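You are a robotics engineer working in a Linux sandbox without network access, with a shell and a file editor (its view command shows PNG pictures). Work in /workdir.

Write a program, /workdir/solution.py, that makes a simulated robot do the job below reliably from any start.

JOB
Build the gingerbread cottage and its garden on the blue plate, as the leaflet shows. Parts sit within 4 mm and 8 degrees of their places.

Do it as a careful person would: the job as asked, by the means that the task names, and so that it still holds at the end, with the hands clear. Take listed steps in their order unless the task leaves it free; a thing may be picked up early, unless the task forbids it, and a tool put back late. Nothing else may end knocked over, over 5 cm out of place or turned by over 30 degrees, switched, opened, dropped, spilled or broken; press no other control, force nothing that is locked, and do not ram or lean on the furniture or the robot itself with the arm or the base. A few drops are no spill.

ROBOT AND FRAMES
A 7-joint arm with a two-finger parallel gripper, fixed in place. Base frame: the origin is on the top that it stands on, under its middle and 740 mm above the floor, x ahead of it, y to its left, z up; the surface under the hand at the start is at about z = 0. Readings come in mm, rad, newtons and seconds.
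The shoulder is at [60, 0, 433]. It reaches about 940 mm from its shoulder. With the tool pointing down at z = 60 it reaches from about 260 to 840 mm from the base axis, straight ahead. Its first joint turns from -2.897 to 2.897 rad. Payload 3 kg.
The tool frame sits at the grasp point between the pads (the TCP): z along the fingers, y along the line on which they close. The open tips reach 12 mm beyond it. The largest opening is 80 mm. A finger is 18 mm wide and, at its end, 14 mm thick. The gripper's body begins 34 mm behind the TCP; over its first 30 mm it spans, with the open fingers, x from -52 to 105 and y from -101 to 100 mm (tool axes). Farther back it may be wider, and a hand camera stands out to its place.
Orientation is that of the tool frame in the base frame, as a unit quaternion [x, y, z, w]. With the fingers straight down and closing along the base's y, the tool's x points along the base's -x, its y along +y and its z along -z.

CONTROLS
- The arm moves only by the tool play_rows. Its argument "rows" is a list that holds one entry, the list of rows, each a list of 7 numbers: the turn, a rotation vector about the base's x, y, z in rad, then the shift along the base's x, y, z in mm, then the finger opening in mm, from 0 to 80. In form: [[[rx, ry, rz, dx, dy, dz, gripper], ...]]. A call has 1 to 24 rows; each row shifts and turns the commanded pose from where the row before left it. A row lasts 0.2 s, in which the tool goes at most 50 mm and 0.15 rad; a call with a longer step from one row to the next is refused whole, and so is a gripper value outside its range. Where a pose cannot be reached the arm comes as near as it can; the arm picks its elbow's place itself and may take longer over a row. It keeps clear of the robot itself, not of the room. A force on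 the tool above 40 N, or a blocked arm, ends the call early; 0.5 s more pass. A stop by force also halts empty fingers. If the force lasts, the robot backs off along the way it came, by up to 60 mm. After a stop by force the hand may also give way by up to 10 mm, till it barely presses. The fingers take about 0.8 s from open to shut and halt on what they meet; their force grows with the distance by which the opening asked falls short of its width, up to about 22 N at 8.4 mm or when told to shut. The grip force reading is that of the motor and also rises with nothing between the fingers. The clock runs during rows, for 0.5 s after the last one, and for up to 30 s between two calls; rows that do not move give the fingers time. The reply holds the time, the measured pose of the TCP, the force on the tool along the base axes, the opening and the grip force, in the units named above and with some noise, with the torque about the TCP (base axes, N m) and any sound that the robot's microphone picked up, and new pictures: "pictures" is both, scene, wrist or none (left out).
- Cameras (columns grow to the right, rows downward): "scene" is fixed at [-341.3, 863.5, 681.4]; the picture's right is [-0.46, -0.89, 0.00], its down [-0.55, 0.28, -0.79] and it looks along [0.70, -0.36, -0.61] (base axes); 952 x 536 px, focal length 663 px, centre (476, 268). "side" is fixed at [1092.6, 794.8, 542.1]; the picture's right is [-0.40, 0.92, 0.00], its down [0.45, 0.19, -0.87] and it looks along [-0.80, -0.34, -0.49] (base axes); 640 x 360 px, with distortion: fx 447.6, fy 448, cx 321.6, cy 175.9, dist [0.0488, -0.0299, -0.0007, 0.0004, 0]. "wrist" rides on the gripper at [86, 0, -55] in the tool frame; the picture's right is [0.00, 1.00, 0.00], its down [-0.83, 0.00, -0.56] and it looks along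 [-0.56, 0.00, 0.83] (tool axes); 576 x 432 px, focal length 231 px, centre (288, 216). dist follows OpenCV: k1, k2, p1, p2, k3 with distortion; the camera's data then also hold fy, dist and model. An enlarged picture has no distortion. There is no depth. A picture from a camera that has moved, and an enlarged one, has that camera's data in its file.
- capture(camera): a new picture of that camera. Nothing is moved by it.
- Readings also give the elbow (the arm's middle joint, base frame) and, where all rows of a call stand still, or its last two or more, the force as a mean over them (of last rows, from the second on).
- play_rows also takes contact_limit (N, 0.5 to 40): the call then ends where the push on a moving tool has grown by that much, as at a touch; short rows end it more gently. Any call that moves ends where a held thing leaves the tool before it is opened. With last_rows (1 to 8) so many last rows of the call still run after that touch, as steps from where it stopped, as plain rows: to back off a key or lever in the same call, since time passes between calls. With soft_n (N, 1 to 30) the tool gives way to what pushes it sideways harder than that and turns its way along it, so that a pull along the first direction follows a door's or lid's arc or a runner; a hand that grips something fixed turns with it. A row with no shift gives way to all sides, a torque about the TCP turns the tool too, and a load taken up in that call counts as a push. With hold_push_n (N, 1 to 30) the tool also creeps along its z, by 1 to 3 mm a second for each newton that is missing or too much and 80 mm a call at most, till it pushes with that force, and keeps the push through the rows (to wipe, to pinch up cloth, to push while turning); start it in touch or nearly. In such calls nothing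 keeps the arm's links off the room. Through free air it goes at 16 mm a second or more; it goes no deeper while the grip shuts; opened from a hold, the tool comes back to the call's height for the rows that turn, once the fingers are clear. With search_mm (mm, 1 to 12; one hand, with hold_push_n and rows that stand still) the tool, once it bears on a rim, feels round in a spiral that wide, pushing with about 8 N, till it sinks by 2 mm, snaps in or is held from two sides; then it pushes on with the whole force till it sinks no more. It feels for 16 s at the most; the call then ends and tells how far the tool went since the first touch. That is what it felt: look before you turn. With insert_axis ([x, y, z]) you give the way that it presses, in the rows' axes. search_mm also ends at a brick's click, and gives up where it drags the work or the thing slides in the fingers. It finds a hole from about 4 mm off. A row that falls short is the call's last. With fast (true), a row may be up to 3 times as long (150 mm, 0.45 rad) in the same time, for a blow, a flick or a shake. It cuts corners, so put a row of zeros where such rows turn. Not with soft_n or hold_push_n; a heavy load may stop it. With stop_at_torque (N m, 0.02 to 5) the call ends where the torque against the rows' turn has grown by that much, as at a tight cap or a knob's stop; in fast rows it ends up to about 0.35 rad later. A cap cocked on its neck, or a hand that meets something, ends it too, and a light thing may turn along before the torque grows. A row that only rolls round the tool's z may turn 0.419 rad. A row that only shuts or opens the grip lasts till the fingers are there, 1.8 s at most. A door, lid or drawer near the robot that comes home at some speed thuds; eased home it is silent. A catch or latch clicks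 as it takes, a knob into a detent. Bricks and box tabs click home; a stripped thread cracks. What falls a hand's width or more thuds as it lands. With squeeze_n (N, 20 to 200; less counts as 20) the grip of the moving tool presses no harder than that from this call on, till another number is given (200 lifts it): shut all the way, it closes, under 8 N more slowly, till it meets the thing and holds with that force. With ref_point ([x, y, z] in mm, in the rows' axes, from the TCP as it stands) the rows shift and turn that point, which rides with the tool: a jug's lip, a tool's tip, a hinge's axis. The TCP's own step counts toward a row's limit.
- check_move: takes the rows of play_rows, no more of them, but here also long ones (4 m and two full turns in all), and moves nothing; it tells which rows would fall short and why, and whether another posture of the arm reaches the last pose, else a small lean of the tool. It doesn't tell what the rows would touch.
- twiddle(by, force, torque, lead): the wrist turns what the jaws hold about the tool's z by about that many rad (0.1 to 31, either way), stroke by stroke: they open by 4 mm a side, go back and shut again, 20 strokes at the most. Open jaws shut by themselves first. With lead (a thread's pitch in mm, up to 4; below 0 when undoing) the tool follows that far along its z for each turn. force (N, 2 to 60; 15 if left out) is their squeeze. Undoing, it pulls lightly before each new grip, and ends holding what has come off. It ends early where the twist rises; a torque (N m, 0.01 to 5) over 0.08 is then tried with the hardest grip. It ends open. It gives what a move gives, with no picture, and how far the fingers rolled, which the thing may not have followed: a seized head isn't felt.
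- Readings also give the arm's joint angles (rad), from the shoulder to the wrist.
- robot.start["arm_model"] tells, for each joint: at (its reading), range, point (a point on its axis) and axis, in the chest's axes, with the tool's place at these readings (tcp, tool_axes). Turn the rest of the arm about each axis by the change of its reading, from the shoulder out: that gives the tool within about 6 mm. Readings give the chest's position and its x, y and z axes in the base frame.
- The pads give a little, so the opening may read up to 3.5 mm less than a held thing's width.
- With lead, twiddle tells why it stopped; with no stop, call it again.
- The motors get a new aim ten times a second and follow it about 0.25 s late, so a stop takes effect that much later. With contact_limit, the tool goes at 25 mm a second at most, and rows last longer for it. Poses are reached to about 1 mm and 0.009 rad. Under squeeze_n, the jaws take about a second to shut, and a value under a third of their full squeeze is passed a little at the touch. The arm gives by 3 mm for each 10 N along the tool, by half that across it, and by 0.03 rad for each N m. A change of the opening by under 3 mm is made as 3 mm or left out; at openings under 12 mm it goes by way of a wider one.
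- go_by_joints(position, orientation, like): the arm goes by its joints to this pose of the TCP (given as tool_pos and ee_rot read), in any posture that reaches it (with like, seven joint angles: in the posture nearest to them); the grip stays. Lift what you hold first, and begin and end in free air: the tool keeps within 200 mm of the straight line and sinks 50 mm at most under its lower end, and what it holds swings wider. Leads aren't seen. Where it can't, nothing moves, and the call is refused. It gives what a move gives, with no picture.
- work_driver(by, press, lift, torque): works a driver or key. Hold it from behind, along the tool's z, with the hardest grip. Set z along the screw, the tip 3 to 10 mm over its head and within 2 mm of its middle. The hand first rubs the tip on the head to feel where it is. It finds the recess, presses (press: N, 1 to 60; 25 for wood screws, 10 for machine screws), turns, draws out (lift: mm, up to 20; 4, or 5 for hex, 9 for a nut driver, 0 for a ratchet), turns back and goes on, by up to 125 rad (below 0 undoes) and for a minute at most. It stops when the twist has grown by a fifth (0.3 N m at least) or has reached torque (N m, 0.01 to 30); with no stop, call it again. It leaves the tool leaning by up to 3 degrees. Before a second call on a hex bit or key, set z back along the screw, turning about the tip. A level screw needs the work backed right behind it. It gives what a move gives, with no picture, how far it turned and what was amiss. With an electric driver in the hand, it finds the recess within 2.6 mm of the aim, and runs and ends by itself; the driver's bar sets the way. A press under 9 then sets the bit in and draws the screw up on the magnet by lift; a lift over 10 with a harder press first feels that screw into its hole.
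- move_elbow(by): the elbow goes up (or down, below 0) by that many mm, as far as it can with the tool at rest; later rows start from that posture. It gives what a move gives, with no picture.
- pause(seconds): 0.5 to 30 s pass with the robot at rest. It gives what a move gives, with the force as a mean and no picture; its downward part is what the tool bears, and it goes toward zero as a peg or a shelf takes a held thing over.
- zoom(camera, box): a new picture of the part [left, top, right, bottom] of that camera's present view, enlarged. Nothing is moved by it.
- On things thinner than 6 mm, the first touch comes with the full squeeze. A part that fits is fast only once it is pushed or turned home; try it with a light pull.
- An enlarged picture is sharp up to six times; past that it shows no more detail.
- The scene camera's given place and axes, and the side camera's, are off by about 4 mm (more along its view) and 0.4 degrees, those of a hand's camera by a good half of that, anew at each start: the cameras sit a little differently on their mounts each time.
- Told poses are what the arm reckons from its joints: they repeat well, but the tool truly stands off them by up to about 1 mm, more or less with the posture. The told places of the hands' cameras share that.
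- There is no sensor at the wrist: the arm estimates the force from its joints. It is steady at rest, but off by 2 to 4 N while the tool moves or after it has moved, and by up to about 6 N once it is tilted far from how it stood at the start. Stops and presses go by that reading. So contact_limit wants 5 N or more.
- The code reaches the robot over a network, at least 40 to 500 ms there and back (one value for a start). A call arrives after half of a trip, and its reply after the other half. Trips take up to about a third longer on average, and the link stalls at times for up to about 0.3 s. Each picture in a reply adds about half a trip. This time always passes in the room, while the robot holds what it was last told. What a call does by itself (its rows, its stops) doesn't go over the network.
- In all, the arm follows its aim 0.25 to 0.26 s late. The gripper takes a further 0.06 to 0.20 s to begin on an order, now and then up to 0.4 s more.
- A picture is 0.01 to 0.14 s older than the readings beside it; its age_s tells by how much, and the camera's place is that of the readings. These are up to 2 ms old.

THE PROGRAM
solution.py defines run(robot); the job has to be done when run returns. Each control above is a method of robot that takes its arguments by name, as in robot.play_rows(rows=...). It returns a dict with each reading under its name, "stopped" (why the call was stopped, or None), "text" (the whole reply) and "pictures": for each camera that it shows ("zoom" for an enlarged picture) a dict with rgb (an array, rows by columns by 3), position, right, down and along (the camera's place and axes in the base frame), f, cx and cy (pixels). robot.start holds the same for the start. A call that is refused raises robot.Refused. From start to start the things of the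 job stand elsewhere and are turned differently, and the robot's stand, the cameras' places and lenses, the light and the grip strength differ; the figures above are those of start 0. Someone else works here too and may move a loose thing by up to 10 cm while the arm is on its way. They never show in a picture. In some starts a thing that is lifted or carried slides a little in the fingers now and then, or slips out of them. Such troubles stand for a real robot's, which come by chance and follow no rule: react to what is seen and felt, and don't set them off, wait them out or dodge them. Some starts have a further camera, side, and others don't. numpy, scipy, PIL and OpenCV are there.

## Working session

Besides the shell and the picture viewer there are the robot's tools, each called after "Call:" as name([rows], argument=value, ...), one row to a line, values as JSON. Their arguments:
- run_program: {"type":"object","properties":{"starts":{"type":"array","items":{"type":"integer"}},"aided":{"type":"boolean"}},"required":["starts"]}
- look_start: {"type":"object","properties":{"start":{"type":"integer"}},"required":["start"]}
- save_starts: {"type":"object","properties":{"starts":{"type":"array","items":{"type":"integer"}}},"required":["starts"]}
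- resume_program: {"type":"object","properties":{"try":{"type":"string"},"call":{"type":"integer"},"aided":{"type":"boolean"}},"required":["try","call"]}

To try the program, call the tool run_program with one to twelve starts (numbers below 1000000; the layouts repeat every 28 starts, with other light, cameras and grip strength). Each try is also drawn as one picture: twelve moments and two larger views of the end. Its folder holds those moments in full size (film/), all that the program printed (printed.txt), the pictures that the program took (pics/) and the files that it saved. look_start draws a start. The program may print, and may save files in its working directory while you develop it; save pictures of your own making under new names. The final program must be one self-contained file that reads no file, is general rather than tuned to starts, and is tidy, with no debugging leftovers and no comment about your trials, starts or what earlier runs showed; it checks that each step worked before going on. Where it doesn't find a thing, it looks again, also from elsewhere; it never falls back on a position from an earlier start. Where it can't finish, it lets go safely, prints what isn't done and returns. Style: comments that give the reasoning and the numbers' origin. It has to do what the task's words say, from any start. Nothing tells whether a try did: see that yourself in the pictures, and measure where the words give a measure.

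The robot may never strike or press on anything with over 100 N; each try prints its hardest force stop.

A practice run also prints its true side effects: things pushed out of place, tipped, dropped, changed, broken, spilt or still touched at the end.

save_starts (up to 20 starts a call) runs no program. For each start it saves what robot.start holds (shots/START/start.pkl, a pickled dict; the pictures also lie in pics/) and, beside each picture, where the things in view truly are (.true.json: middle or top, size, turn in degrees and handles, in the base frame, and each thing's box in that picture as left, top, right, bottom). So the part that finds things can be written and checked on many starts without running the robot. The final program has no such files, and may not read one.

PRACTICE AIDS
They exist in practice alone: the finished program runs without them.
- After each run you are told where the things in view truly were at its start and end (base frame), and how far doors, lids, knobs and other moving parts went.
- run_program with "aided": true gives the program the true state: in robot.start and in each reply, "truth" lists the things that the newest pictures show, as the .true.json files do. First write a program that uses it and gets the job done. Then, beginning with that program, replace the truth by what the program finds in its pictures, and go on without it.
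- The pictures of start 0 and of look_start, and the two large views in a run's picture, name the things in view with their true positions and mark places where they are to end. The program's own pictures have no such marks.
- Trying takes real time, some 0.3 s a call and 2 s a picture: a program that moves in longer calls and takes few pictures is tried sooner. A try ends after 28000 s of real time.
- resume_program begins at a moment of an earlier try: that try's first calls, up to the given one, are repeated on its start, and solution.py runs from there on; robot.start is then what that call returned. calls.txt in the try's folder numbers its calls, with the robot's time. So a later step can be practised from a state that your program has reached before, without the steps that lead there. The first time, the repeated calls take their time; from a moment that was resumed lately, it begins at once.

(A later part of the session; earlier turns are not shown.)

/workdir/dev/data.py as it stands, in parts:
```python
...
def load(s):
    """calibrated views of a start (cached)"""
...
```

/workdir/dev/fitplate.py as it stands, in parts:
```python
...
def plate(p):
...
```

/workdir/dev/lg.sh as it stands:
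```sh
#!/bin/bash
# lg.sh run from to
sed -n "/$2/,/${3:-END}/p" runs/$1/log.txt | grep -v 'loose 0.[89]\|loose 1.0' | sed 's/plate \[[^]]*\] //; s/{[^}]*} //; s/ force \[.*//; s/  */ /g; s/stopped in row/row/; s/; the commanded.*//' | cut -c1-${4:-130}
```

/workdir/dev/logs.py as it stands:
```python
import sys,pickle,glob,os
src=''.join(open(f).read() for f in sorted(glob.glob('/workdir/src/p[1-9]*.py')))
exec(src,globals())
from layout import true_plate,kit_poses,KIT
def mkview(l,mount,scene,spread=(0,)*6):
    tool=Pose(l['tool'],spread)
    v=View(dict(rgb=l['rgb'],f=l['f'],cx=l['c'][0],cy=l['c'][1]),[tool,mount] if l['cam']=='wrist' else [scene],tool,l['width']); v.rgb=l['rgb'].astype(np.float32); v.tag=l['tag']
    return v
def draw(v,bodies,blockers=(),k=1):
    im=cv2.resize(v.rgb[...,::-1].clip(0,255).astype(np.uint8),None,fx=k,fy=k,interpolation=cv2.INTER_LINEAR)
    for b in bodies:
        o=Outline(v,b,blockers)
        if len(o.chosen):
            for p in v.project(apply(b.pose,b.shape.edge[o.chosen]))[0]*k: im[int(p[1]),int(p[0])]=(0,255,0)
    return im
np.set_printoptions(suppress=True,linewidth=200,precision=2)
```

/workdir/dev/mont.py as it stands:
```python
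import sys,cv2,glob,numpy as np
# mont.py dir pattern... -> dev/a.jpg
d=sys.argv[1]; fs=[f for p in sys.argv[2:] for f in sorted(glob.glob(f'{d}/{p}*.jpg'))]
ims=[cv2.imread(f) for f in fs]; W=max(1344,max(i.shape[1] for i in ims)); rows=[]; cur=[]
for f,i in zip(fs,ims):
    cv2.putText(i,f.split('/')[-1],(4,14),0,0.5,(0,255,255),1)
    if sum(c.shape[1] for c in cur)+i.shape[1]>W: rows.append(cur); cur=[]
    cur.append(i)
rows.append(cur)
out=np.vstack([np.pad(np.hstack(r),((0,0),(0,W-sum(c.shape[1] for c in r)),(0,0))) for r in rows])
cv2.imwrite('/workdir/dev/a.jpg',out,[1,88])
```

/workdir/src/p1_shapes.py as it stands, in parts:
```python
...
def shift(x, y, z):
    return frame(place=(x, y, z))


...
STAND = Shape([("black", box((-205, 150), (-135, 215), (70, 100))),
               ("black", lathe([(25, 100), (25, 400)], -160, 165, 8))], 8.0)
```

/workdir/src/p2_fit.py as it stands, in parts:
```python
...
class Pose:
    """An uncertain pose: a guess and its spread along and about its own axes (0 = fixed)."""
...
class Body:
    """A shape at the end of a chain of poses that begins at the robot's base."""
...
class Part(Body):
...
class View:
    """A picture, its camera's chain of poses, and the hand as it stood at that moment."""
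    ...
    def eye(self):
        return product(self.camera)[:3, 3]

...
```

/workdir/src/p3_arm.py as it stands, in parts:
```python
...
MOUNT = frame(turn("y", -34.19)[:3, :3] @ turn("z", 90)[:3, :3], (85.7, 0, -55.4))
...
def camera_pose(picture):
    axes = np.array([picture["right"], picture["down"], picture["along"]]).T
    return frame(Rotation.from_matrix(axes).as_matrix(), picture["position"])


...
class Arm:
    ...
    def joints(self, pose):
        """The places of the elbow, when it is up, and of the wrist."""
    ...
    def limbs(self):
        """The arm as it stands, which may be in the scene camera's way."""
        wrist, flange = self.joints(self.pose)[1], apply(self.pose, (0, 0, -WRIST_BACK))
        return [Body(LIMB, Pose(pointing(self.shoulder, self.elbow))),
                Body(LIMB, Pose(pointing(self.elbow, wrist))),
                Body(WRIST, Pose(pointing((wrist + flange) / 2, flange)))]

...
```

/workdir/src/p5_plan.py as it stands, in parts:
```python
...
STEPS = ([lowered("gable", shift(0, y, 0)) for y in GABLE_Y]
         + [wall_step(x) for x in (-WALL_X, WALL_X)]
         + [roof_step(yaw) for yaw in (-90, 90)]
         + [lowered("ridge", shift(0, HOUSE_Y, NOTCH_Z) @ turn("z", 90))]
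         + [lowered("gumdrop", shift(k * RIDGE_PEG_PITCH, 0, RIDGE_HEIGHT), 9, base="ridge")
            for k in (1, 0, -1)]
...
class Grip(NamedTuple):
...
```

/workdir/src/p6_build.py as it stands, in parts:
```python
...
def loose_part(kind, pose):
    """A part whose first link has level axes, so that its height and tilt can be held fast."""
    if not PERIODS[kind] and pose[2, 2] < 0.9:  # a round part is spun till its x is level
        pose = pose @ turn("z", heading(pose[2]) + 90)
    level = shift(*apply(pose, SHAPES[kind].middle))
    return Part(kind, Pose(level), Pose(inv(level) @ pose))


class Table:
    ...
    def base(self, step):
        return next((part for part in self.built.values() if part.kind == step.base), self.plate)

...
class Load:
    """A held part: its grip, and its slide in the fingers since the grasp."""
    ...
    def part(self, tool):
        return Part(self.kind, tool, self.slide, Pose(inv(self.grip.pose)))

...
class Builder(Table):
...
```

```bash
cd /workdir && dev/lg.sh 031_start1 'cal' 'STEP 4' 150 | head -120
```

```text
 22 25 cal 0.86 [-0.6 2.7 -2.1 0. -0. -0. ] [-0.8 0.2 3.3 0. -0.3 -0.1] [276.1 449.7 16.8]
 52 57 seek 22 missing [] 63s
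 52 57 STEP 0 gable real 115
 53 57 plan g0 seat 18.4s
 61 100 grip 0 -> 7.2 20.4
 66 106 held 0.95 0.79 sl [0.2 0.7] part [ 0.4 0.1 0.4 -0. -0.1 -0.7] ERR [ 1. -0. -1.] tilt 1/0
 70 109 held 0.95 0.82 sl [-0. 0.6] part [ 0.6 -0.2 0. -0.5 -0.2 -0.3] ERR [ 1. 0. -0.] tilt 0/0
 71 112 move err [-0.1 1.1 1.7] [-0.2 0.2 -0.2] w 7.2 20.1
 75 113 held 0.96 0.80 sl [0. 0.7] part [ 0.6 -0.2 -0. -0.7 -0.3 -0.4] ERR [ 1. 1. -1.] tilt 0/1
 76 116 grip 16 -> 16.3 0.1
 80 118 built 0.95 0.97 sl [0.1 0.3] part [ 0.2 -0.2 -0.3 0.2 0.2 0.1] ERR [ 1. -0. -0.] tilt 0/0
 80 118 STEP 1 gable real 182
 81 118 plan g0 seat 0.7s
 90 130 grip 0 -> 7.6 18.7
 95 137 held 0.94 0.92 sl [-0.2 0.7] part [-0.3 0.1 -0.1 -0.2 0.2 -0. ] ERR [ 1. 0. -0.] tilt 0/0
 99 139 held 0.95 0.89 sl [-0.1 0.3] part [-0.2 -0. -0.5 -0.2 -0.2 0.1] ERR [ 0. 1. -1.] tilt 0/0
100 142 move err [0.3 0.4 1.8] [ 0. -0.2 0.2] w 7.6 17.8
104 143 held 0.96 0.96 sl [-0.1 0.7] part [-0.1 -0.1 -0.5 -0.4 -0.6 0.1] ERR [ 0. -0. -1.] tilt 0/1
105 146 grip 16 -> 16.3 0.2
109 147 built 0.95 0.97 sl [-0. 0.6] part [-0.5 -0.4 -0.2 0. 0.3 0.1] ERR [-0. -0. -0.] tilt 0/0
109 147 STEP 2 wall real 224
110 147 plan g0 seat 0.6s
119 161 grip 0 -> 7.2 14.7
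124 167 held 0.92 0.65 sl [-0.5 1.9] part [-1.1 0.1 2.3 -0.1 -0.4 -0.3] ERR! [ 1. -3. 2.] tilt 1/0
128 170 held 0.92 0.70 sl [-0.8 1.7] part [-1.5 0. 2.8 -0. -0.3 -0.2] ERR! [ 2. -3. 3.] tilt 1/0
132 174 held 0.90 0.79 sl [-1.3 1.3] part [-5.7 0. 3.3 0. -1.5 0. ] ERR! [ 3. -7. 2.] tilt 1/1
136 177 held 0.92 0.73 sl [-1.2 1.4] part [-6.3 0.2 3. -0.4 -0.8 -0.2] ERR! [ 1. -9. 2.] tilt 2/1
140 181 held 0.85 0.69 sl [-0.9 0.9] part [-6.6 0.1 4. -0.3 -1.7 -0.1] ERR! [ 1. -9. 4.] tilt 1/1
142 185 move err [-0.9 -0.3 1.8] [0. 0.1 0.3] w 7.2 14.8
146 186 held 0.93 0.50 sl [-0.2 -0.2] part [-6. 0.1 3.7 0.6 -3.8 0.2] ERR! [-0. -5. 3.] tilt 7/2
147 189 grip 16 -> 16.0 0.2
151 191 built 0.91 0.87 sl [-0.6 0.2] part [ 0.4 -1. -0.2 -0.4 -0.6 -0.3] ERR [-0. 0. -1.] tilt 0/1
151 191 STEP 3 wall real 296
152 191 plan g0 seat 0.6s
161 206 grip 0 -> 6.8 19.0
167 213 held 0.90 0.66 sl [-0.5 0.3] part [-8.4 -0. 5.6 0.1 0.3 -0. ] ERR! [ 5. -10. 5.] tilt 0/0
171 217 held 0.89 0.63 sl [-0. 0.8] part [-8.3 0. 5.7 0.1 0.6 -0.1] ERR! [ 5. -10. 4.] tilt 0/1
175 221 held 0.87 0.60 sl [-0.6 0.4] part [-8.4 -0. 5.8 0.3 0.6 -0.1] ERR! [ 4. -10. 5.] tilt 1/0
179 224 held 0.90 0.54 sl [-0.8 0.6] part [-8.7 -0. 5.4 0.1 1. -0.1] ERR! [ 1. -11. 4.] tilt 1/0
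184 229 held 0.81 0.67 sl [-0.3 0.2] part [-8.6 -0.1 5.6 0.7 -0.1 -0.1] ERR! [ 0. -11. 4.] tilt 2/1
185 232 STOP play_rows row 5: touch [0.1, 3.1, 2.1] [233.4, 424.2, 88.0] 6.8 18.5
185 232 move err [ 0.2 1.7 14.6] [ 0.5 -0.8 0.2] w 6.8 18.5
188 232 held 0.83 0.60 sl [-0.4 0.4] part [-8.5 -0. 5.3 0.2 -0.9 0. ] ERR! [ -0. -11. 4.] tilt 2/2
188 232 TROUBLE wall it did not go in [44.1 23.9 71.6]
192 237 move err [ 0.1 -1.7 -1.4] [-0.1 0.1 0. ] w 6.8 18.4
200 245 held 0.78 0.69 sl [-0.7 -0.4] part [-9. 0. 5.8 0.1 -0.6 -0.1] ERR! [ 5. -9. 6.] tilt 0/0
204 249 held 0.76 0.63 sl [-0.8 0.6] part [-8.7 -0. 5.5 0.1 -0.6 -0.1] ERR! [ 4. -9. 5.] tilt 1/0
208 253 held 0.73 0.63 sl [-0.9 0.4] part [-8.7 -0. 5.5 0.1 -0.6 -0. ] ERR! [ 5. -9. 5.] tilt 1/0
212 256 held 0.78 0.57 sl [-1. 0.6] part [-9.1 -0. 5.3 0.2 -0.8 -0. ] ERR! [ -0. -10. 5.] tilt 0/0
216 259 held 0.84 0.65 sl [-0.4 0.1] part [-9. -0.1 5.5 0.7 -0.4 -0.1] ERR! [ 0. -11. 5.] tilt 1/1
217 263 STOP play_rows row 7: touch [-0.5, 2.1, 3.2] [232.6, 424.0, 86.0] 6.5 23.9
217 263 move err [-0.6 2.2 12.5] [-0. -0. -0.] w 6.5 23.9
220 263 held 0.84 0.71 sl [-0.2 0.4] part [-20.3 0.4 3. 1.8 9.8 0.3] ERR! [ 0. -18. 0.] tilt 2/10
220 263 TROUBLE wall it did not go in [44.9 24.1 69.7]
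224 268 move err [ 1.8 -2.5 -1.9] [-0. -0. -0.] w 6.1 23.5
226 271 move err [ 1.9 -2.2 -2.4] [-0.2 0.4 -0.1] w 6.1 23.9
227 273 move err [ 1.3 -1.9 -1.8] [ 0. -0. -0.1] w 6.1 23.9
233 278 held 0.79 0.56 sl [-0.4 0.8] part [-20.2 0.4 3.8 1.9 10.3 0.3] ERR! [ 9. -17. -2.] tilt 8/1
237 282 held 0.78 0.52 sl [-0.3 0.6] part [-20.2 0.4 3.5 1.6 9.8 0.2] ERR! [ 9. -16. -2.] tilt 9/1
241 285 held 0.80 0.41 sl [-0.6 1.2] part [-20.4 0.4 4.1 2.4 10.1 0.2] ERR! [ 8. -16. -2.] tilt 9/1
245 288 held 0.84 0.45 sl [-0.7 1.5] part [-19.1 0.3 6.4 1.7 9.1 0.2] ERR! [ 0. -19. 0.] tilt 9/1
246 292 STOP play_rows row 4: touch [-0.9, -0.5, 3.3] [234.0, 411.4, 93.9] 6.1 23.5
246 292 move err [-0.2 0. 5.6] [0.5 0. 0.2] w 6.1 23.5
246 292 TROUBLE wall row 4: the force on the tool changed by as much a [43.7 36.6 77.3]
258 308 held 0.96 0.47 sl [-0.3 0.8] part [-19.3 0.2 7.5 1.6 8.5 0.2] ERR! [-13. -14. 2.] tilt 8/1
262 310 held 0.92 0.43 sl [-0.4 1.2] part [-18.5 0.1 8.3 1.1 6.3 0. ] ERR! [-13. -14. 3.] tilt 7/2
263 314 move err [-0.3 -0.6 0.1] [-0.2 -0.2 0.1] w 6.1 23.1
266 314 held 0.89 0.42 sl [-0.5 1.4] part [-17.4 0.2 9.5 0.1 5.9 0.1] ERR! [-12. -14. 5.] tilt 5/1
267 317 grip 16 -> 16.0 0.1
271 318 built 0.85 0.48 sl [-0.4 0.1] part [-0.1 0.6 -0.3 0.6 0.2 0.4] ERR! [-11. -14. -0.] tilt 0/1
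271 318 TROUBLE wall it is not where it was put [358.3 -76.5 91. ]
284 330 review dropped []
284 330 seek 1 missing [] 8s ('wall', [347.0, -90.0, -9.0], 'ERR [-1. -1. 1.] tilt 0/0')
285 330 plan g0 seat 5.0s
287 346 ELBOW {'by': 191.09707748285848}
289 347 loose 0.61 [ 0.6 1. -0.1 0.8] ERR [-1. -2. 1.] tilt 0/0
291 350 loose 0.67 [ 2.3 2.9 -0.3 -0.2] ERR! [-4. -4. 1.] tilt 0/0
293 352 loose 0.76 [ 2.1 3.1 -0.1 -0.3] ERR! [-6. -8. 1.] tilt 0/0
294 355 grip 0 -> 6.1 15.7
299 361 held 0.77 0.57 sl [-0.1 0.8] part [-4.6 0.4 3.5 0.2 -3.1 -0.9] ERR! [ 6. -10. 3.] tilt 0/3
303 365 held 0.76 0.62 sl [-0.5 0.7] part [-15.6 0.3 10.1 0.1 -3.5 -0.6] ERR! [ 11. -21. 9.] tilt 3/0
307 369 held 0.74 0.48 sl [-0.6 0.7] part [-16.2 0.2 10.8 -0.1 -4.5 -0.7] ERR! [ 11. -22. 10.] tilt 4/1
311 372 held 0.78 0.48 sl [-0.7 0.5] part [-14.3 0.2 11.5 -0.4 -2.2 -0.2] ERR! [ 0. -21. 12.] tilt 5/2
315 376 held 0.84 0.57 sl [-0.2 0.5] part [-15.3 0.1 12. 1.5 -2.6 0.2] ERR! [ -0. -23. 11.] tilt 2/2
316 379 STOP play_rows row 8: touch [-0.5, 0.9, 0.4] [234.1, 415.8, 88.0] 6.1 16.9
316 379 move err [0.3 1. 8.7] [ 0.3 -0.1 0.1] w 6.1 16.9
319 379 held 0.83 0.63 sl [-0.1 0.7] part [-9.5 0.9 -2.5 2.1 9.1 0.1] ERR! [ 1. -11. -3.] tilt 4/12
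319 379 TROUBLE wall it did not go in [43.6 32.2 71.5]
330 391 held 0.78 0.50 sl [-0.2 0.4] part [-9.8 0.8 -2. 2.4 8.7 0. ] ERR! [ 6. -10. -5.] tilt 8/1
334 395 held 0.73 0.51 sl [-0.4 0.7] part [-10. 0.9 -2.6 2.6 9.7 0.1] ERR! [ 5. -10. -5.] tilt 8/1
338 398 held 0.73 0.42 sl [-0.4 1.3] part [-9.4 0.9 -1.8 1.8 7.6 -0.1] ERR! [ 5. -10. -4.] tilt 8/2
342 402 held 0.84 0.46 sl [-0.4 1. ] part [-8.7 0.9 -1. 1.7 7. -0.1] ERR! [ 0. -12. -3.] tilt 7/1
343 406 move err [-0.5 0.9 1.7] [-0.2 -0.2 -0. ] w 6.1 15.8
346 406 held 0.85 0.49 sl [-0.2 1.3] part [-8.3 0.7 -1.2 1.8 7.1 0.3] ERR! [ 0. -11. -3.] tilt 6/0
347 408 STOP play_rows row 4: touch [-0.6, 2.5, 2.1] [233.1, 424.5, 85.6] 6.1 16.9
347 408 move err [-1.1 0.2 19.9] [-0.3 -0. 0.4] w 6.1 16.9
350 408 held 0.86 0.66 sl [0. 0.6] part [-18.9 0.6 2.2 1.8 12.2 0.6] ERR! [ 1. -20. -2.] tilt 4/5
350 408 TROUBLE wall it did not go in [44.4 23.6 69.2]
354 413 move err [ 1.9 -0.8 -0.5] [ 0.4 0.2 -0.4] w 6.1 16.0
361 420 held 0.79 0.64 sl [-0.2 0.5] part [-19.1 0.5 2. 2. 11.3 0.3] ERR! [ 9. -18. -4.] tilt 9/1
365 424 held 0.78 0.60 sl [-0.8 1. ] part [-19.5 0.5 3.7 1.9 11.9 0.2] ERR! [ 10. -19. -1.] tilt 8/1
369 428 held 0.78 0.50 sl [-0.8 0.9] part [-19.7 0.5 3.8 2.4 12.3 0.2] ERR! [ 10. -19. -3.] tilt 9/1
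373 431 held 0.83 0.53 sl [-0.2 0.3] part [-19.5 0.2 3. 1.7 12.8 0.6] ERR! [ 1. -21. -3.] tilt 9/1
374 434 STOP play_rows row 4: touch [-0.1, 0.6, 0.5] [234.0, 412.1, 93.5] 6.1 16.2
374 434 move err [-0.2 -0.3 9.9] [-0.3 -0. -0. ] w 6.1 16.2
374 434 TROUBLE wall row 4: the force on the tool changed by as much a [43.8 35.9 77. ]
386 450 held 0.75 0.57 sl [0.4 0.5] part [-19.8 0.5 2.4 1.1 12.6 -0.2] ERR! [-14. -17. -3.] tilt 5/0
390 452 held 0.61 0.50 sl [0. 1.4] part [-18.8 0.7 2.8 0.8 11.4 -0.6] ERR! [-14. -17. -3.] tilt 4/1
392 457 move err [0.3 0.5 3.3] [ 0. -0.1 -0. ] w 6.1 16.5
396 458 held 0.70 0.48 sl [-0.3 1.5] part [-17.3 0.7 3.5 0.1 12. -0.5] ERR! [-14. -16. -0.] tilt 1/1
397 461 grip 16 -> 16.0 0.0
398 463 TEXT ["out of reach, approached as far as the arm can: row 6 (row 6: the arm would meet the robot's body; short by 3.0 mm and 0.0 rad)"]
399 465 move err [ 1. 0.9 -4.2] [ 0. -0. -0.] w 16.0 0.1
399 465 TROUBLE wall the arm fell short [358.9 -76.4 80.8]
402 466 TEXT ["out of reach, approached as far as the arm can: row 1 (row 1: the arm would meet the robot's body; short by 11.0 mm and 0.0 rad)"]
403 468 move err [ 0.1 -0.3 -80.4] [-0. 0. 0.1] w 16.0 0.0
403 468 FAILED the arm fell short
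403 468 STEP 4 roof panel real 773
```

```bash
cd /workdir && python3 dev/mont.py runs/031_start1 v0167 v0184 v0293 v0124 && python3 - <<'EOF'
import cv2
i=cv2.imread('/workdir/dev/a.jpg'); print(i.shape)
EOF
```

```text
(1728, 1344, 3)
```

View /workdir/dev/a.jpg

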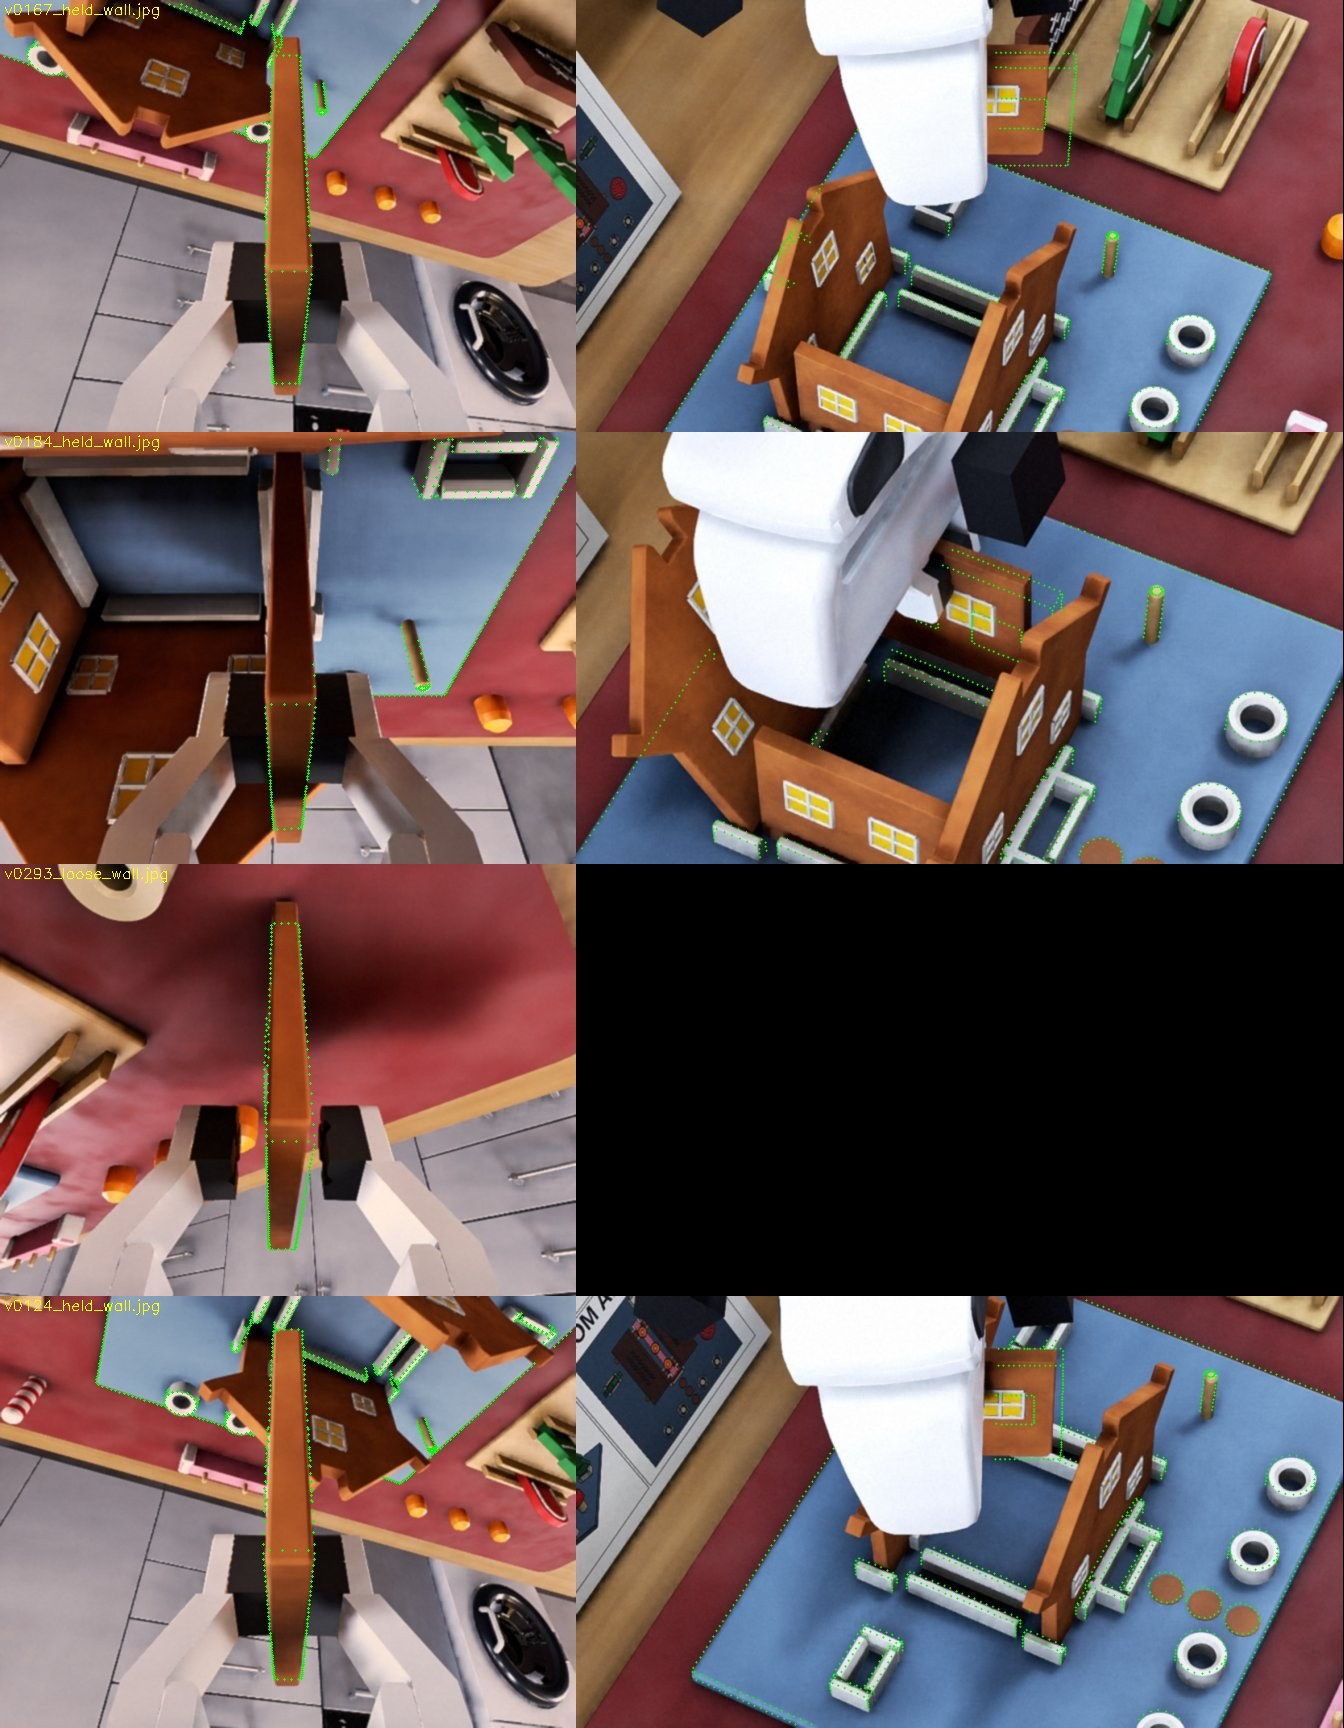

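```bash
cd /workdir/dev && cat > rec.py <<'EOF'
from logs import *
import time
def builder(st):
    b=Builder.__new__(Builder); b.arm=Arm.__new__(Arm); a=b.arm
    a.mount=Pose(st['mount']); a.scene=Pose(st['scene'],(4,4,8,.4,.4,.4)); a.shoulder=st['shoulder']; a.told_offset=st['off']; a.pose=st['pose']; a.width=st['width']; a.opening=st['opening']; a.aim=None
    a.lenses={k:dict(v,rgb=np.zeros(v['rgb'],np.uint8)) for k,v in st['lenses'].items()}
    a.elbow=st.get('elbow',a.joints(a.pose)[0]); a.reaches=lambda *w:True
    b.stand=Body(STAND); b.plate=Part('plate',Pose(st['plate0'],(1,1,.5,.05,.05,.3))); b.plate.chain[0].value=st['plate']; b.loose=[loose_part(k,p) for k,p in st['loose']]; b.built={}
    for k,p in st['built']: b.built[STEPS[k]]=Part(STEPS[k].kind,*b.base(STEPS[k]).chain,Pose(p))
    b.load=None
    if st['load']: k,g,v,gu=st['load']; b.load=Load(k,Grip(*g[:3]),gu); b.load.slide.value=v
    return b
def views_of(d,a):
    V=[]
    for p in d['pics']:
        p=dict(p,rgb=cv2.imdecode(p['rgb'],1)); wrist=p['rgb'].shape[1]/p['rgb'].shape[0]<1.5
        if wrist: a.pose=shift(*-a.told_offset)@camera_pose(p)@inv(MOUNT)
        tool=Pose(a.pose); V.append(View(p,[tool,a.mount] if wrist else [a.scene],tool,a.width,a.limbs())); V[-1].raw=p['rgb']
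    return V
def rec(run,n):
    d=pickle.load(open(f'/workdir/runs/{run}/m{n:04d}.pkl','rb')); b=builder(d['st']); return d,b,views_of(d,b.arm)
def sheet(ims,n=3,size=(448,336),f='a.jpg'):
    ims=[cv2.resize(i,size,interpolation=cv2.INTER_AREA) for i in ims]; ims+=[ims[0]*0]*(-len(ims)%n)
    cv2.imwrite(f,np.vstack([np.hstack(ims[i:i+n]) for i in range(0,len(ims),n)]),[1,88])
EOF
cat > t.py <<'EOF'
from rec import *
ims=[]
for n in (124,66):
    d,b,V=rec('031_start1',n); v=V[1]; b.load.slide.value=np.eye(4); p=b.load.part(v.tool); print(v.f,v.size)
    v.rgb=v.raw.astype(np.float32); im=draw(v,[p],[p],4); c=int(v.centre[0]*4)
    ims+=[im[:860,c-160:c+160],im[860:1720,c-160:c+160]]
cv2.imwrite('a.jpg',np.hstack(ims),[1,92])
EOF
python3 t.py
```

```text
383.0 [576 432]
287.9 [576 432]
```

View /workdir/dev/a.jpg

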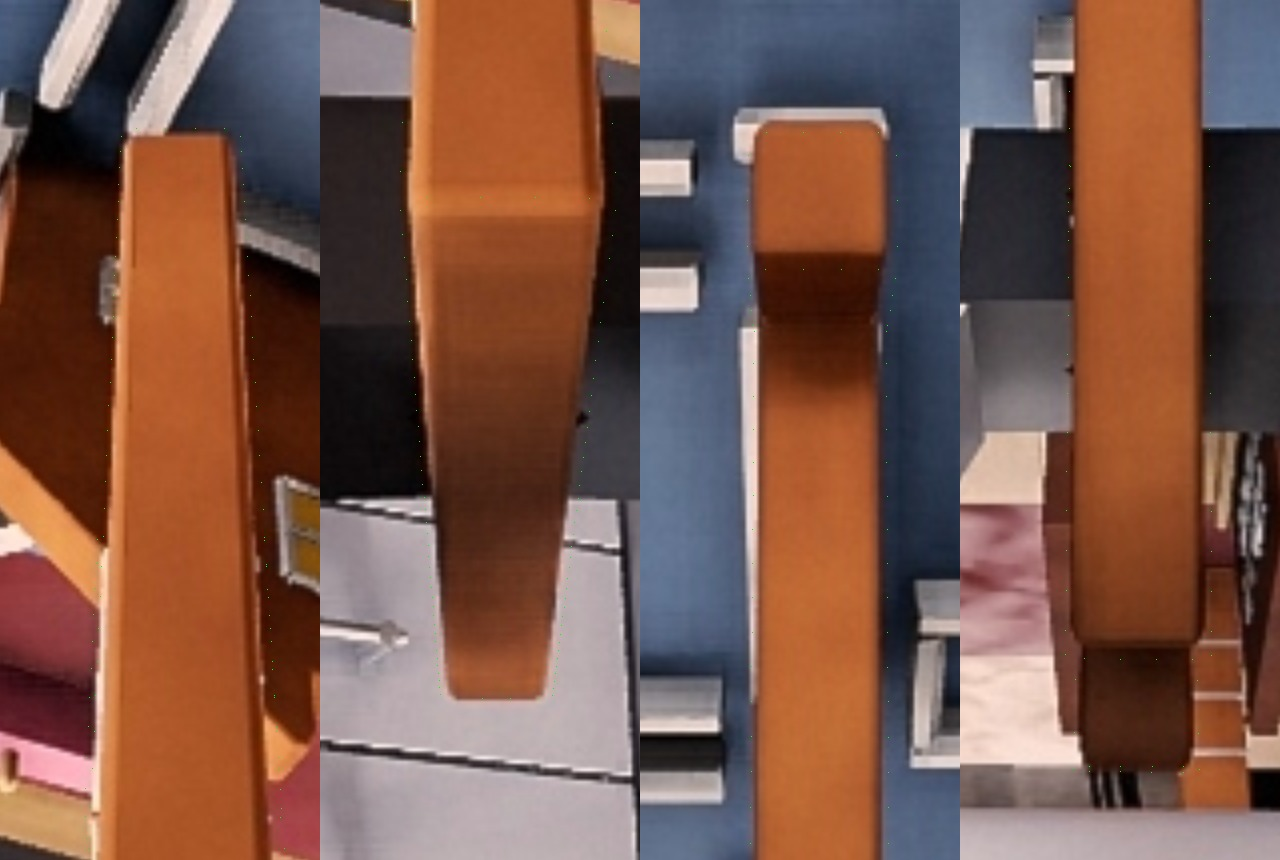

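```bash
cd /workdir && f(){ dev/lg.sh "$@" | grep -v '^.\{9,11\}grip' | sed 's/ sl \[[^]]*\]//'; }; echo S3; f 031_start3 'STEP 2' 'STEP 6' 140 | grep -v CHECK | head -48; grep CHECK runs/031_start3/log.txt | head -3; f 031_start3 'STEP 6' 'STEP 10' 170 | head -12;  f 031_start3 'STEP 13' 'STEP 14' 170
```

```text
S3
110 172 STEP 2 wall real 252
111 172 plan g0 seat 0.7s
120 187 grip 0 -> 7.1 24.0
125 193 held 0.90 0.74 part [ 0.4 0.2 0.6 0. -0.8 -0.3] ERR [ 1. -2. 1.] tilt 0/1
129 198 held 0.90 0.74 part [-0.4 0.1 2.2 -0. -0.4 -0.2] ERR! [ 1. -2. 2.] tilt 1/0
133 202 held 0.93 0.72 part [-0.1 -0. 2.6 0.2 0.4 -0. ] ERR! [ 0. -2. 2.] tilt 1/1
137 206 held 0.91 0.73 part [ 0.8 -0.1 2.3 0.8 1.5 -0.2] ERR! [-0. -2. 3.] tilt 0/1
141 210 held 0.93 0.72 part [ 1.7 0.1 1.9 -0.4 -0.1 -0. ] ERR [ 1. -1. 2.] tilt 1/2
142 215 move err [ 0.3 -0.4 0.7] [-0. -0.1 0.1] w 7.1 23.8
145 215 held 0.96 0.69 part [0.8 0.1 0.7 0.2 1.5 0.1] ERR [-0. -1. 1.] tilt 0/2
146 218 grip 16 -> 16.1 0.1
150 220 built 0.93 0.88 part [ 0.2 0.5 -0.2 -0. -0.1 -0.3] ERR [-0. -1. 0.] tilt 0/0
150 220 STEP 3 wall real 330
151 220 plan g0 seat 0.7s
154 230 ELBOW {'by': 75.51274943787325}
161 239 grip 0 -> 6.9 22.6
166 246 held 0.90 0.72 part [-1.1 0. 3.5 0.8 -0.7 -0.3] ERR! [ 1. -3. 3.] tilt 0/1
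170 250 held 0.89 0.71 part [-1.2 -0. 4. 0.8 -0.4 -0.2] ERR! [ 1. -4. 3.] tilt 1/0
174 254 held 0.89 0.72 part [-0.3 -0.1 4.2 1. 0.5 -0.2] ERR! [ 1. -2. 4.] tilt 1/1
178 258 held 0.92 0.68 part [ 0.5 -0.1 3.3 1.2 -0.3 -0.4] ERR! [ 0. -2. 3.] tilt 1/1
182 263 held 0.91 0.73 part [ 1.8 -0.2 3.3 1.2 0.2 -0. ] ERR! [-0. 0. 3.] tilt 1/1
183 267 move err [ 0.2 -0.8 0.5] [-0.1 0.3 0.1] w 6.9 22.6
186 267 held 0.93 0.71 part [ 1. -0.4 0.2 0.6 -0.4 0.1] ERR [-1. -1. 0.] tilt 1/1
187 271 grip 16 -> 15.9 0.1
191 273 built 0.93 0.92 part [ 1.1 0.2 -0.1 0.8 -1. 0.3] ERR [-0. -1. -0.] tilt 0/1
191 273 STEP 4 roof panel real 409
193 273 plan g3 seat 1.4s
202 290 grip 0 -> 6.7 23.3
207 297 held 0.70 0.62 part [-0.5 -0.1 1.4 -1.2 -0.1 -0. ] ERR [-1. -1. 0.] tilt 49/49
211 301 held 0.91 0.64 part [-0.6 -0.2 1.9 -1.8 0.2 -0. ] ERR [-2. -1. 2.] tilt 51/49
212 306 move err [ 0.1 -0.4 1.3] [-0. 0.1 -0.3] w 6.4 22.8
216 307 held 0.94 0.73 part [-0.6 -0. 1.7 -1.3 0.5 -0.4] ERR [-2. -1. 1.] tilt 51/50
217 310 grip 24 -> 24.6 0.0
221 312 built 0.91 0.81 part [-0.5 0.5 -0.5 0.4 0.2 -0. ] ERR [-1. 0. 0.] tilt 50/50
221 312 STEP 5 roof panel real 457
327 312 TROUBLE roof panel none can be reached [ 16.6 16.5 132.1]
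340 353 review dropped []
340 353 seek 0 missing [] 0s
446 353 TROUBLE roof panel none can be reached [ 17.5 17.2 206.6]
554 353 TROUBLE roof panel none can be reached [ 16.9 16.8 206.7]
662 353 TROUBLE roof panel none can be reached [ 16.9 16.8 206.7]
770 353 TROUBLE roof panel none can be reached [ 16.9 16.8 206.8]
878 353 TROUBLE roof panel none can be reached [ 16.9 16.8 206.8]
986 353 TROUBLE roof panel none can be reached [ 16.9 16.8 206.8]
1094 353 TROUBLE roof panel none can be reached [ 16.9 16.8 206.8]
1096 353 FAILED gave up
1096 353 STEP 6 ridge real 885
192  273 CHECK would fall short: row 7 (row 7: the arm would meet the robot's body; short by 72.0 mm and 0.419 rad; another posture of the arm reaches the last pose)
222  312 CHECK would fall short: row 1 (row 1: the arm would meet the robot's body; short by 68.0 mm and 0.559 rad; another posture of the arm reaches the last pose)
223  312 CHECK would fall short: row 1, 2, 3, 4, 5, 6, 7, 8, 9 (row 1: joint 5, 6 at its end (1 is at the shoulder); short by 84.0 mm and 0.681 rad; another posture of the arm
1096 353 STEP 6 ridge real 885
1097 353 CHECK would fall short: row 1, 2, 3, 4, 5, 6, 7, 8, 9 (row 1: joint 3, 7 at its end (1 is at the shoulder); short by 13.0 mm and 0.122 rad; another posture of th
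1098 353 CHECK would fall short: row 1, 2, 3, 4, 5, 6, 7, 8, 9 (row 1: joint 5, 6 at its end (1 is at the shoulder); short by 80.0 mm and 0.785 rad; another posture of th
1099 353 CHECK would fall short: row 1, 2, 3, 4, 5, 6, 7, 8, 9 (row 1: joint 5, 6 at its end (1 is at the shoulder); short by 80.0 mm and 0.785 rad; another posture of th
1100 353 CHECK would fall short: row 1, 2, 3, 4, 5, 6, 7, 8, 9, 10 (row 1: joint 3, 7 at its end (1 is at the shoulder); short by 13.0 mm and 0.122 rad; another posture o
1101 353 CHECK would fall short: row 1, 2, 3, 4, 5, 6, 7 (row 1: joint 3, 7 at its end (1 is at the shoulder); short by 13.0 mm and 0.122 rad; another posture of the arm 
1102 353 CHECK would fall short: row 1, 2, 3, 4, 5, 6, 7, 8, 9, 10, 11 (row 1: joint 5, 6 at its end (1 is at the shoulder); short by 80.0 mm and 0.785 rad; another postu
1103 353 CHECK would fall short: row 1, 2, 3, 4, 5, 6, 7, 8 (row 1: joint 3, 7 at its end (1 is at the shoulder); short by 13.0 mm and 0.122 rad; another posture of the a
1104 353 CHECK would fall short: row 1, 2, 3, 4, 5, 6, 7, 8, 9, 10 (row 1: joint 5, 6 at its end (1 is at the shoulder); short by 80.0 mm and 0.785 rad; another posture o
1105 353 CHECK would fall short: row 1, 2, 3, 4, 5, 6, 7, 8 (row 1: joint 6, 7 at its end (1 is at the shoulder); short by 6.0 mm and 0.052 rad; another posture of the ar
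1106 353 CHECK would fall short: row 1, 2, 3, 4, 5, 6, 7, 8, 9, 10, 11 (row 1: joint 5, 6 at its end (1 is at the shoulder); short by 55.0 mm and 0.611 rad; another postu
1107 353 CHECK would fall short: row 1, 2, 3, 4, 5, 6, 7, 8, 9, 10, 11 (row 1: joint 6, 7 at its end (1 is at the shoulder); short by 6.0 mm and 0.052 rad; another postur
1260 818 STEP 13 tree real 1154
1261 818 plan g0 seat 1.1s
1281 853 pinch 12 15.4 8.5 15.4 8.1/2.8
1283 856 STOP play_rows row 5: the held thing left the tool [0.1, 0.8, -0.3] [187.5, 449.5, 110.5] 7.1 0.1
1283 856 move err [-261.2 41. -59.9] [0.1 0. 0.3] w 7.1 0.1
1283 856 TROUBLE tree row 5: the held thing left the tool; the commande [161. 0.7 93.5]
1297 873 review dropped []
1297 873 seek 1 missing [] 6s ('tree', [195.0, -4.0, -3.0], 'ERR [-0. -1. -1.] tilt 0/0')
1298 873 plan g0 seat 4.7s
1313 902 pinch 8 15.2 8.5 14.5 8.1/2.9
1318 908 held 0.92 0.88 part [-0. -0.1 -0. -0. -1. 0.4] ERR [-0. -0. -0.] tilt 0/1
1322 914 held 0.92 0.96 part [-0.2 -0.1 0.1 -0.1 -0.8 0.8] ERR [ 0. -0. 0.] tilt 0/0
1323 918 move err [ 0.4 -1.1 -0.1] [ 0. -0. -0.] w 8.1 3.9
1326 918 held 0.93 0.91 part [-0.2 -0.1 0.2 0.1 -1.1 0.5] ERR [ 0. -1. -1.] tilt 0/0
1331 922 built 0.89 0.94 part [ 0.3 -0.1 -0.3 -0.3 -0.6 -0.9] ERR [ 0. -1. -0.] tilt 0/1
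1331 922 STEP 14 post real 1276
```

```bash
cd /workdir && grep -h "ERR!" runs/031_start3/log.txt runs/031_start6/log.txt runs/031_start25/log.txt | wc -l; for s in 3 6 25; do echo S$s; awk '/STEP/{printf "\n%s %s:",$4,$5} /held/{match($0,/ERR!? \[[^]]*\]/); e=substr($0,RSTART,RLENGTH); if(e~/!/){gsub(/ERR! |\.| +/," ",e); gsub(/  +/," ",e); printf " %s",e}}' runs/031_start$s/log.txt | grep '\[' | cut -c1-200; done
```

```text
92
S3
2 wall:  [ 1 -2 2 ]  [ 0 -2 2 ]  [-0 -2 3 ]
3 wall:  [ 1 -3 3 ]  [ 1 -4 3 ]  [ 1 -2 4 ]  [ 0 -2 3 ]  [-0 0 3 ]
14 post:  [264 39 -81 ]  [265 40 -26 ]  [265 40 -10 ]
15 post:  [ 311 40 -102 ]  [310 39 -26 ]  [310 40 -9 ]
16 post:  [371 39 -90 ]  [370 39 -27 ]  [370 39 -8 ]
S6
3 wall:  [ 1 -4 4 ]  [ 2 -4 4 ]  [ 2 -6 4 ]  [ 0 -7 3 ]  [-1 -8 3 ]
S25
4 roof:  [-2 2 2 ]  [-3 2 3 ]  [-3 2 4 ]
10 chimney:  [-0 -0 3 ]
11 door:  [11 11 8 ]  [14 14 11 ]
12 tree:  [ 0 -0 3 ]
14 post:  [ 214 -157 -82 ]  [ 216 -157 -26 ]  [ 215 -157 -10 ]
15 post:  [ 246 -189 -110 ]  [ 248 -188 -25 ]  [ 247 -189 -9 ]
16 post:  [ 292 -234 -89 ]  [ 290 -232 -26 ]  [ 291 -233 -7 ]
```

```bash
cd /workdir && f(){ dev/lg.sh "$@" | grep -v '^.\{9,11\}grip\|CHECK' | sed 's/ sl \[[^]]*\]//'; }; echo S25; f 031_start25 'STEP 4' 'STEP 5' 140;  f 031_start25 'STEP 9' 'STEP 10' 170 | head -5; f 031_start25 'STEP 11' 'STEP 12' 170 | head -16; f 031_start25 'STEP 16' 'STEP 17' 200 | grep -v held | head -30; echo S6;  f 031_start6 'STEP 13' 'STEP 14' 170 | head -14
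```

```text
S25
196 286 STEP 4 roof panel real 413
197 286 plan g0 seat 1.1s
206 303 grip 0 -> 7.5 20.4
211 310 held 0.69 0.74 part [-1. -0.1 -0.7 0.2 0.4 0.2] ERR! [-2. 2. 2.] tilt 35/35
215 314 held 0.68 0.67 part [-1. -0.1 -0.1 0.7 0.1 0.3] ERR! [-3. 2. 3.] tilt 35/36
216 319 move err [0.4 0.9 0.1] [ 0.1 -0.2 -0.1] w 7.5 20.9
219 319 held 0.75 0.66 part [-1.5 -0.1 -0. 0.6 0.1 0.3] ERR! [-3. 2. 4.] tilt 35/35
220 322 grip 24 -> 24.5 0.2
224 324 built 0.73 0.86 part [ 0.3 0.2 -1.1 0.2 -0.1 -0.3] ERR [-1. 1. 0.] tilt 50/50
224 324 STEP 5 roof panel real 463
344 482 STEP 9 gumdrop real 667
345 482 plan g0 seat 1.3s
347 488 ELBOW {'by': 30.92379590447854}
349 490 loose 0.00 [0. 0. 0. 0.] ERR! [ 57. -39. 0.] tilt 0/0
349 490 TROUBLE gumdrop it is not where it was [ 169.9 -134.2 65.7]
420 590 STEP 11 door real 802
421 590 plan g0 seat 1.0s
432 607 pinch 3 36.4 32.3 29.9/1.7
437 614 held 0.91 0.58 part [ 1.2 0. -1. 0.2 0.1 0. ] ERR [0. 1. 3.] tilt 1/1
441 618 held 0.94 0.59 part [ 1.3 0. -1. 0.2 0.1 0. ] ERR [-0. 1. 2.] tilt 0/0
445 622 held 0.88 0.85 part [10.9 -0.1 14.9 0.2 -8.6 0.1] ERR! [11. 11. 8.] tilt 0/9
447 628 move err [-0.2 0.4 -0. ] [ 0.3 -0.1 -0.1] w 29.9 1.9
450 628 held 0.87 0.32 part [10.1 -0.1 15.9 0.4 -9. 0.1] ERR! [14. 14. 11.] tilt 13/1
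451 632 grip 38 -> 37.7 0.1
455 634 built 0.79 0.27 part [-0.2 0.1 -0.3 0. -0.5 -0.2] ERR! [ 29. 30. -22.] tilt 90/0
455 634 TROUBLE door it is not where it was put [ 0.4 -101. 64.8]
468 652 review dropped ['wall']
468 652 seek 1 missing ['wall'] 16s ('door', [3.0, -52.0, 9.0], 'ERR! [ 3. 4. -3.] tilt 90/94')
468 652 TROUBLE door none can be reached [-35.7 6.4 256.8]
470 652 TROUBLE door none can be reached [-35.6 6.4 256.8]
472 652 TROUBLE door none can be reached [-35.6 6.4 256.8]
630 892 STEP 16 post real 1235
631 892 plan g1 seat 2.4s
638 907 TEXT ['the forearm leant on something, up to 20 N']
639 909 TEXT ['the forearm leant on something, up to 18 N']
639 909 move err [2.3 0.9 6.1] [0.3 0.3 0.2] w 26.2 0.1
639 909 TROUBLE post the arm fell short [-283.7 -137.5 33.6]
642 912 TEXT ['the forearm leant on something, up to 16 N']
658 934 review dropped []
658 934 seek 0 missing ['wall'] 7s
659 934 plan g1 seat 6.2s
661 949 ELBOW {'by': 54.008626193464465}
666 956 STOP play_rows row 3: the arm was blocked [-2.0, 2.5, 0.7] [854.8, -20.9, 60.8] 26.2 0.1
666 956 TEXT ['the forearm leant on something, up to 12 N', 'stops so far: 1']
666 956 move err [-14.2 7.9 15.7] [ 0. 0.4 -0.1] w 26.2 0.1
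666 956 TROUBLE post row 3: the arm was blocked
669 958 TEXT ['the forearm leant on something, up to 7 N', 'stops so far: 1']
670 960 TEXT ['stops so far: 1']
671 962 TEXT ['stops so far: 1']
675 969 TEXT ['stops so far: 1']
676 971 TEXT ['stops so far: 1']
679 975 TEXT ['stops so far: 1']
682 979 TEXT ['stops so far: 1']
684 979 review dropped []
684 979 seek 0 missing ['wall'] 6s
685 979 plan g1 seat 5.5s
686 992 TEXT ['stops so far: 1']
687 994 ELBOW {'by': 54.55523779694738}
688 996 TEXT ['stops so far: 1']
690 999 TEXT ['the forearm leant on something, up to 11 N', 'stops so far: 1']
692 1001 TEXT ['the forearm leant on something, up to 21 N', 'stops so far: 1']
S6
693 1024 STEP 13 tree real 1452
694 1024 plan g0 seat 0.6s
713 1052 pinch 10 14.2 8.5 14.4 7.9/4.1
719 1061 held 0.70 0.96 part [ 5.7 -0.1 -1.4 -0.1 -21.1 0.7] ERR [-1. 0. -1.] tilt 21/21
723 1064 held 0.72 0.90 part [ 5.3 -0.1 -1.1 -0. -20.6 0.3] ERR [-0. -0. -1.] tilt 1/1
724 1067 STOP play_rows row 5: touch [0.7, -2.1, 1.0] [518.8, 306.6, 88.5] 7.9 3.6
724 1067 move err [ 0.3 -0.5 12.2] [ 0.5 -0.3 0. ] w 7.9 3.6
727 1067 held 0.70 0.92 part [ 5.5 -0.1 -1.2 0. -20.7 0.6] ERR [-0. 0. -1.] tilt 1/1
727 1067 TROUBLE tree it did not go in [-95.7 40.5 71.8]
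735 1073 held 0.66 0.82 part [ 5.4 -0.1 -1.6 -0. -21.6 0.8] ERR [-0. -0. -1.] tilt 0/1
739 1077 held 0.69 0.92 part [ 5.1 -0.1 -1.3 0. -21.3 0.6] ERR [-0. 0. -0.] tilt 1/0
740 1079 STOP play_rows row 4: touch [1.7, -2.0, 1.3] [517.9, 307.0, 89.9] 7.9 3.8
740 1079 move err [-0.7 -0. 13.6] [ 0.2 -0.3 -0.3] w 7.9 3.8
743 1079 held 0.72 0.91 part [ 5. -0.1 -1.2 0. -21.4 0.5] ERR [-1. -0. -1.] tilt 0/0
```

```bash
cd /workdir && ls runs/031_start25 | grep 'door' ; python3 dev/mont.py runs/031_start25 'v*held_door' 'v*built_door'
```

```text
v0425_loose_door.jpg
v0427_loose_door.jpg
v0429_loose_door.jpg
v0437_held_door.jpg
v0441_held_door.jpg
v0445_held_door.jpg
v0450_held_door.jpg
v0455_built_door.jpg
```

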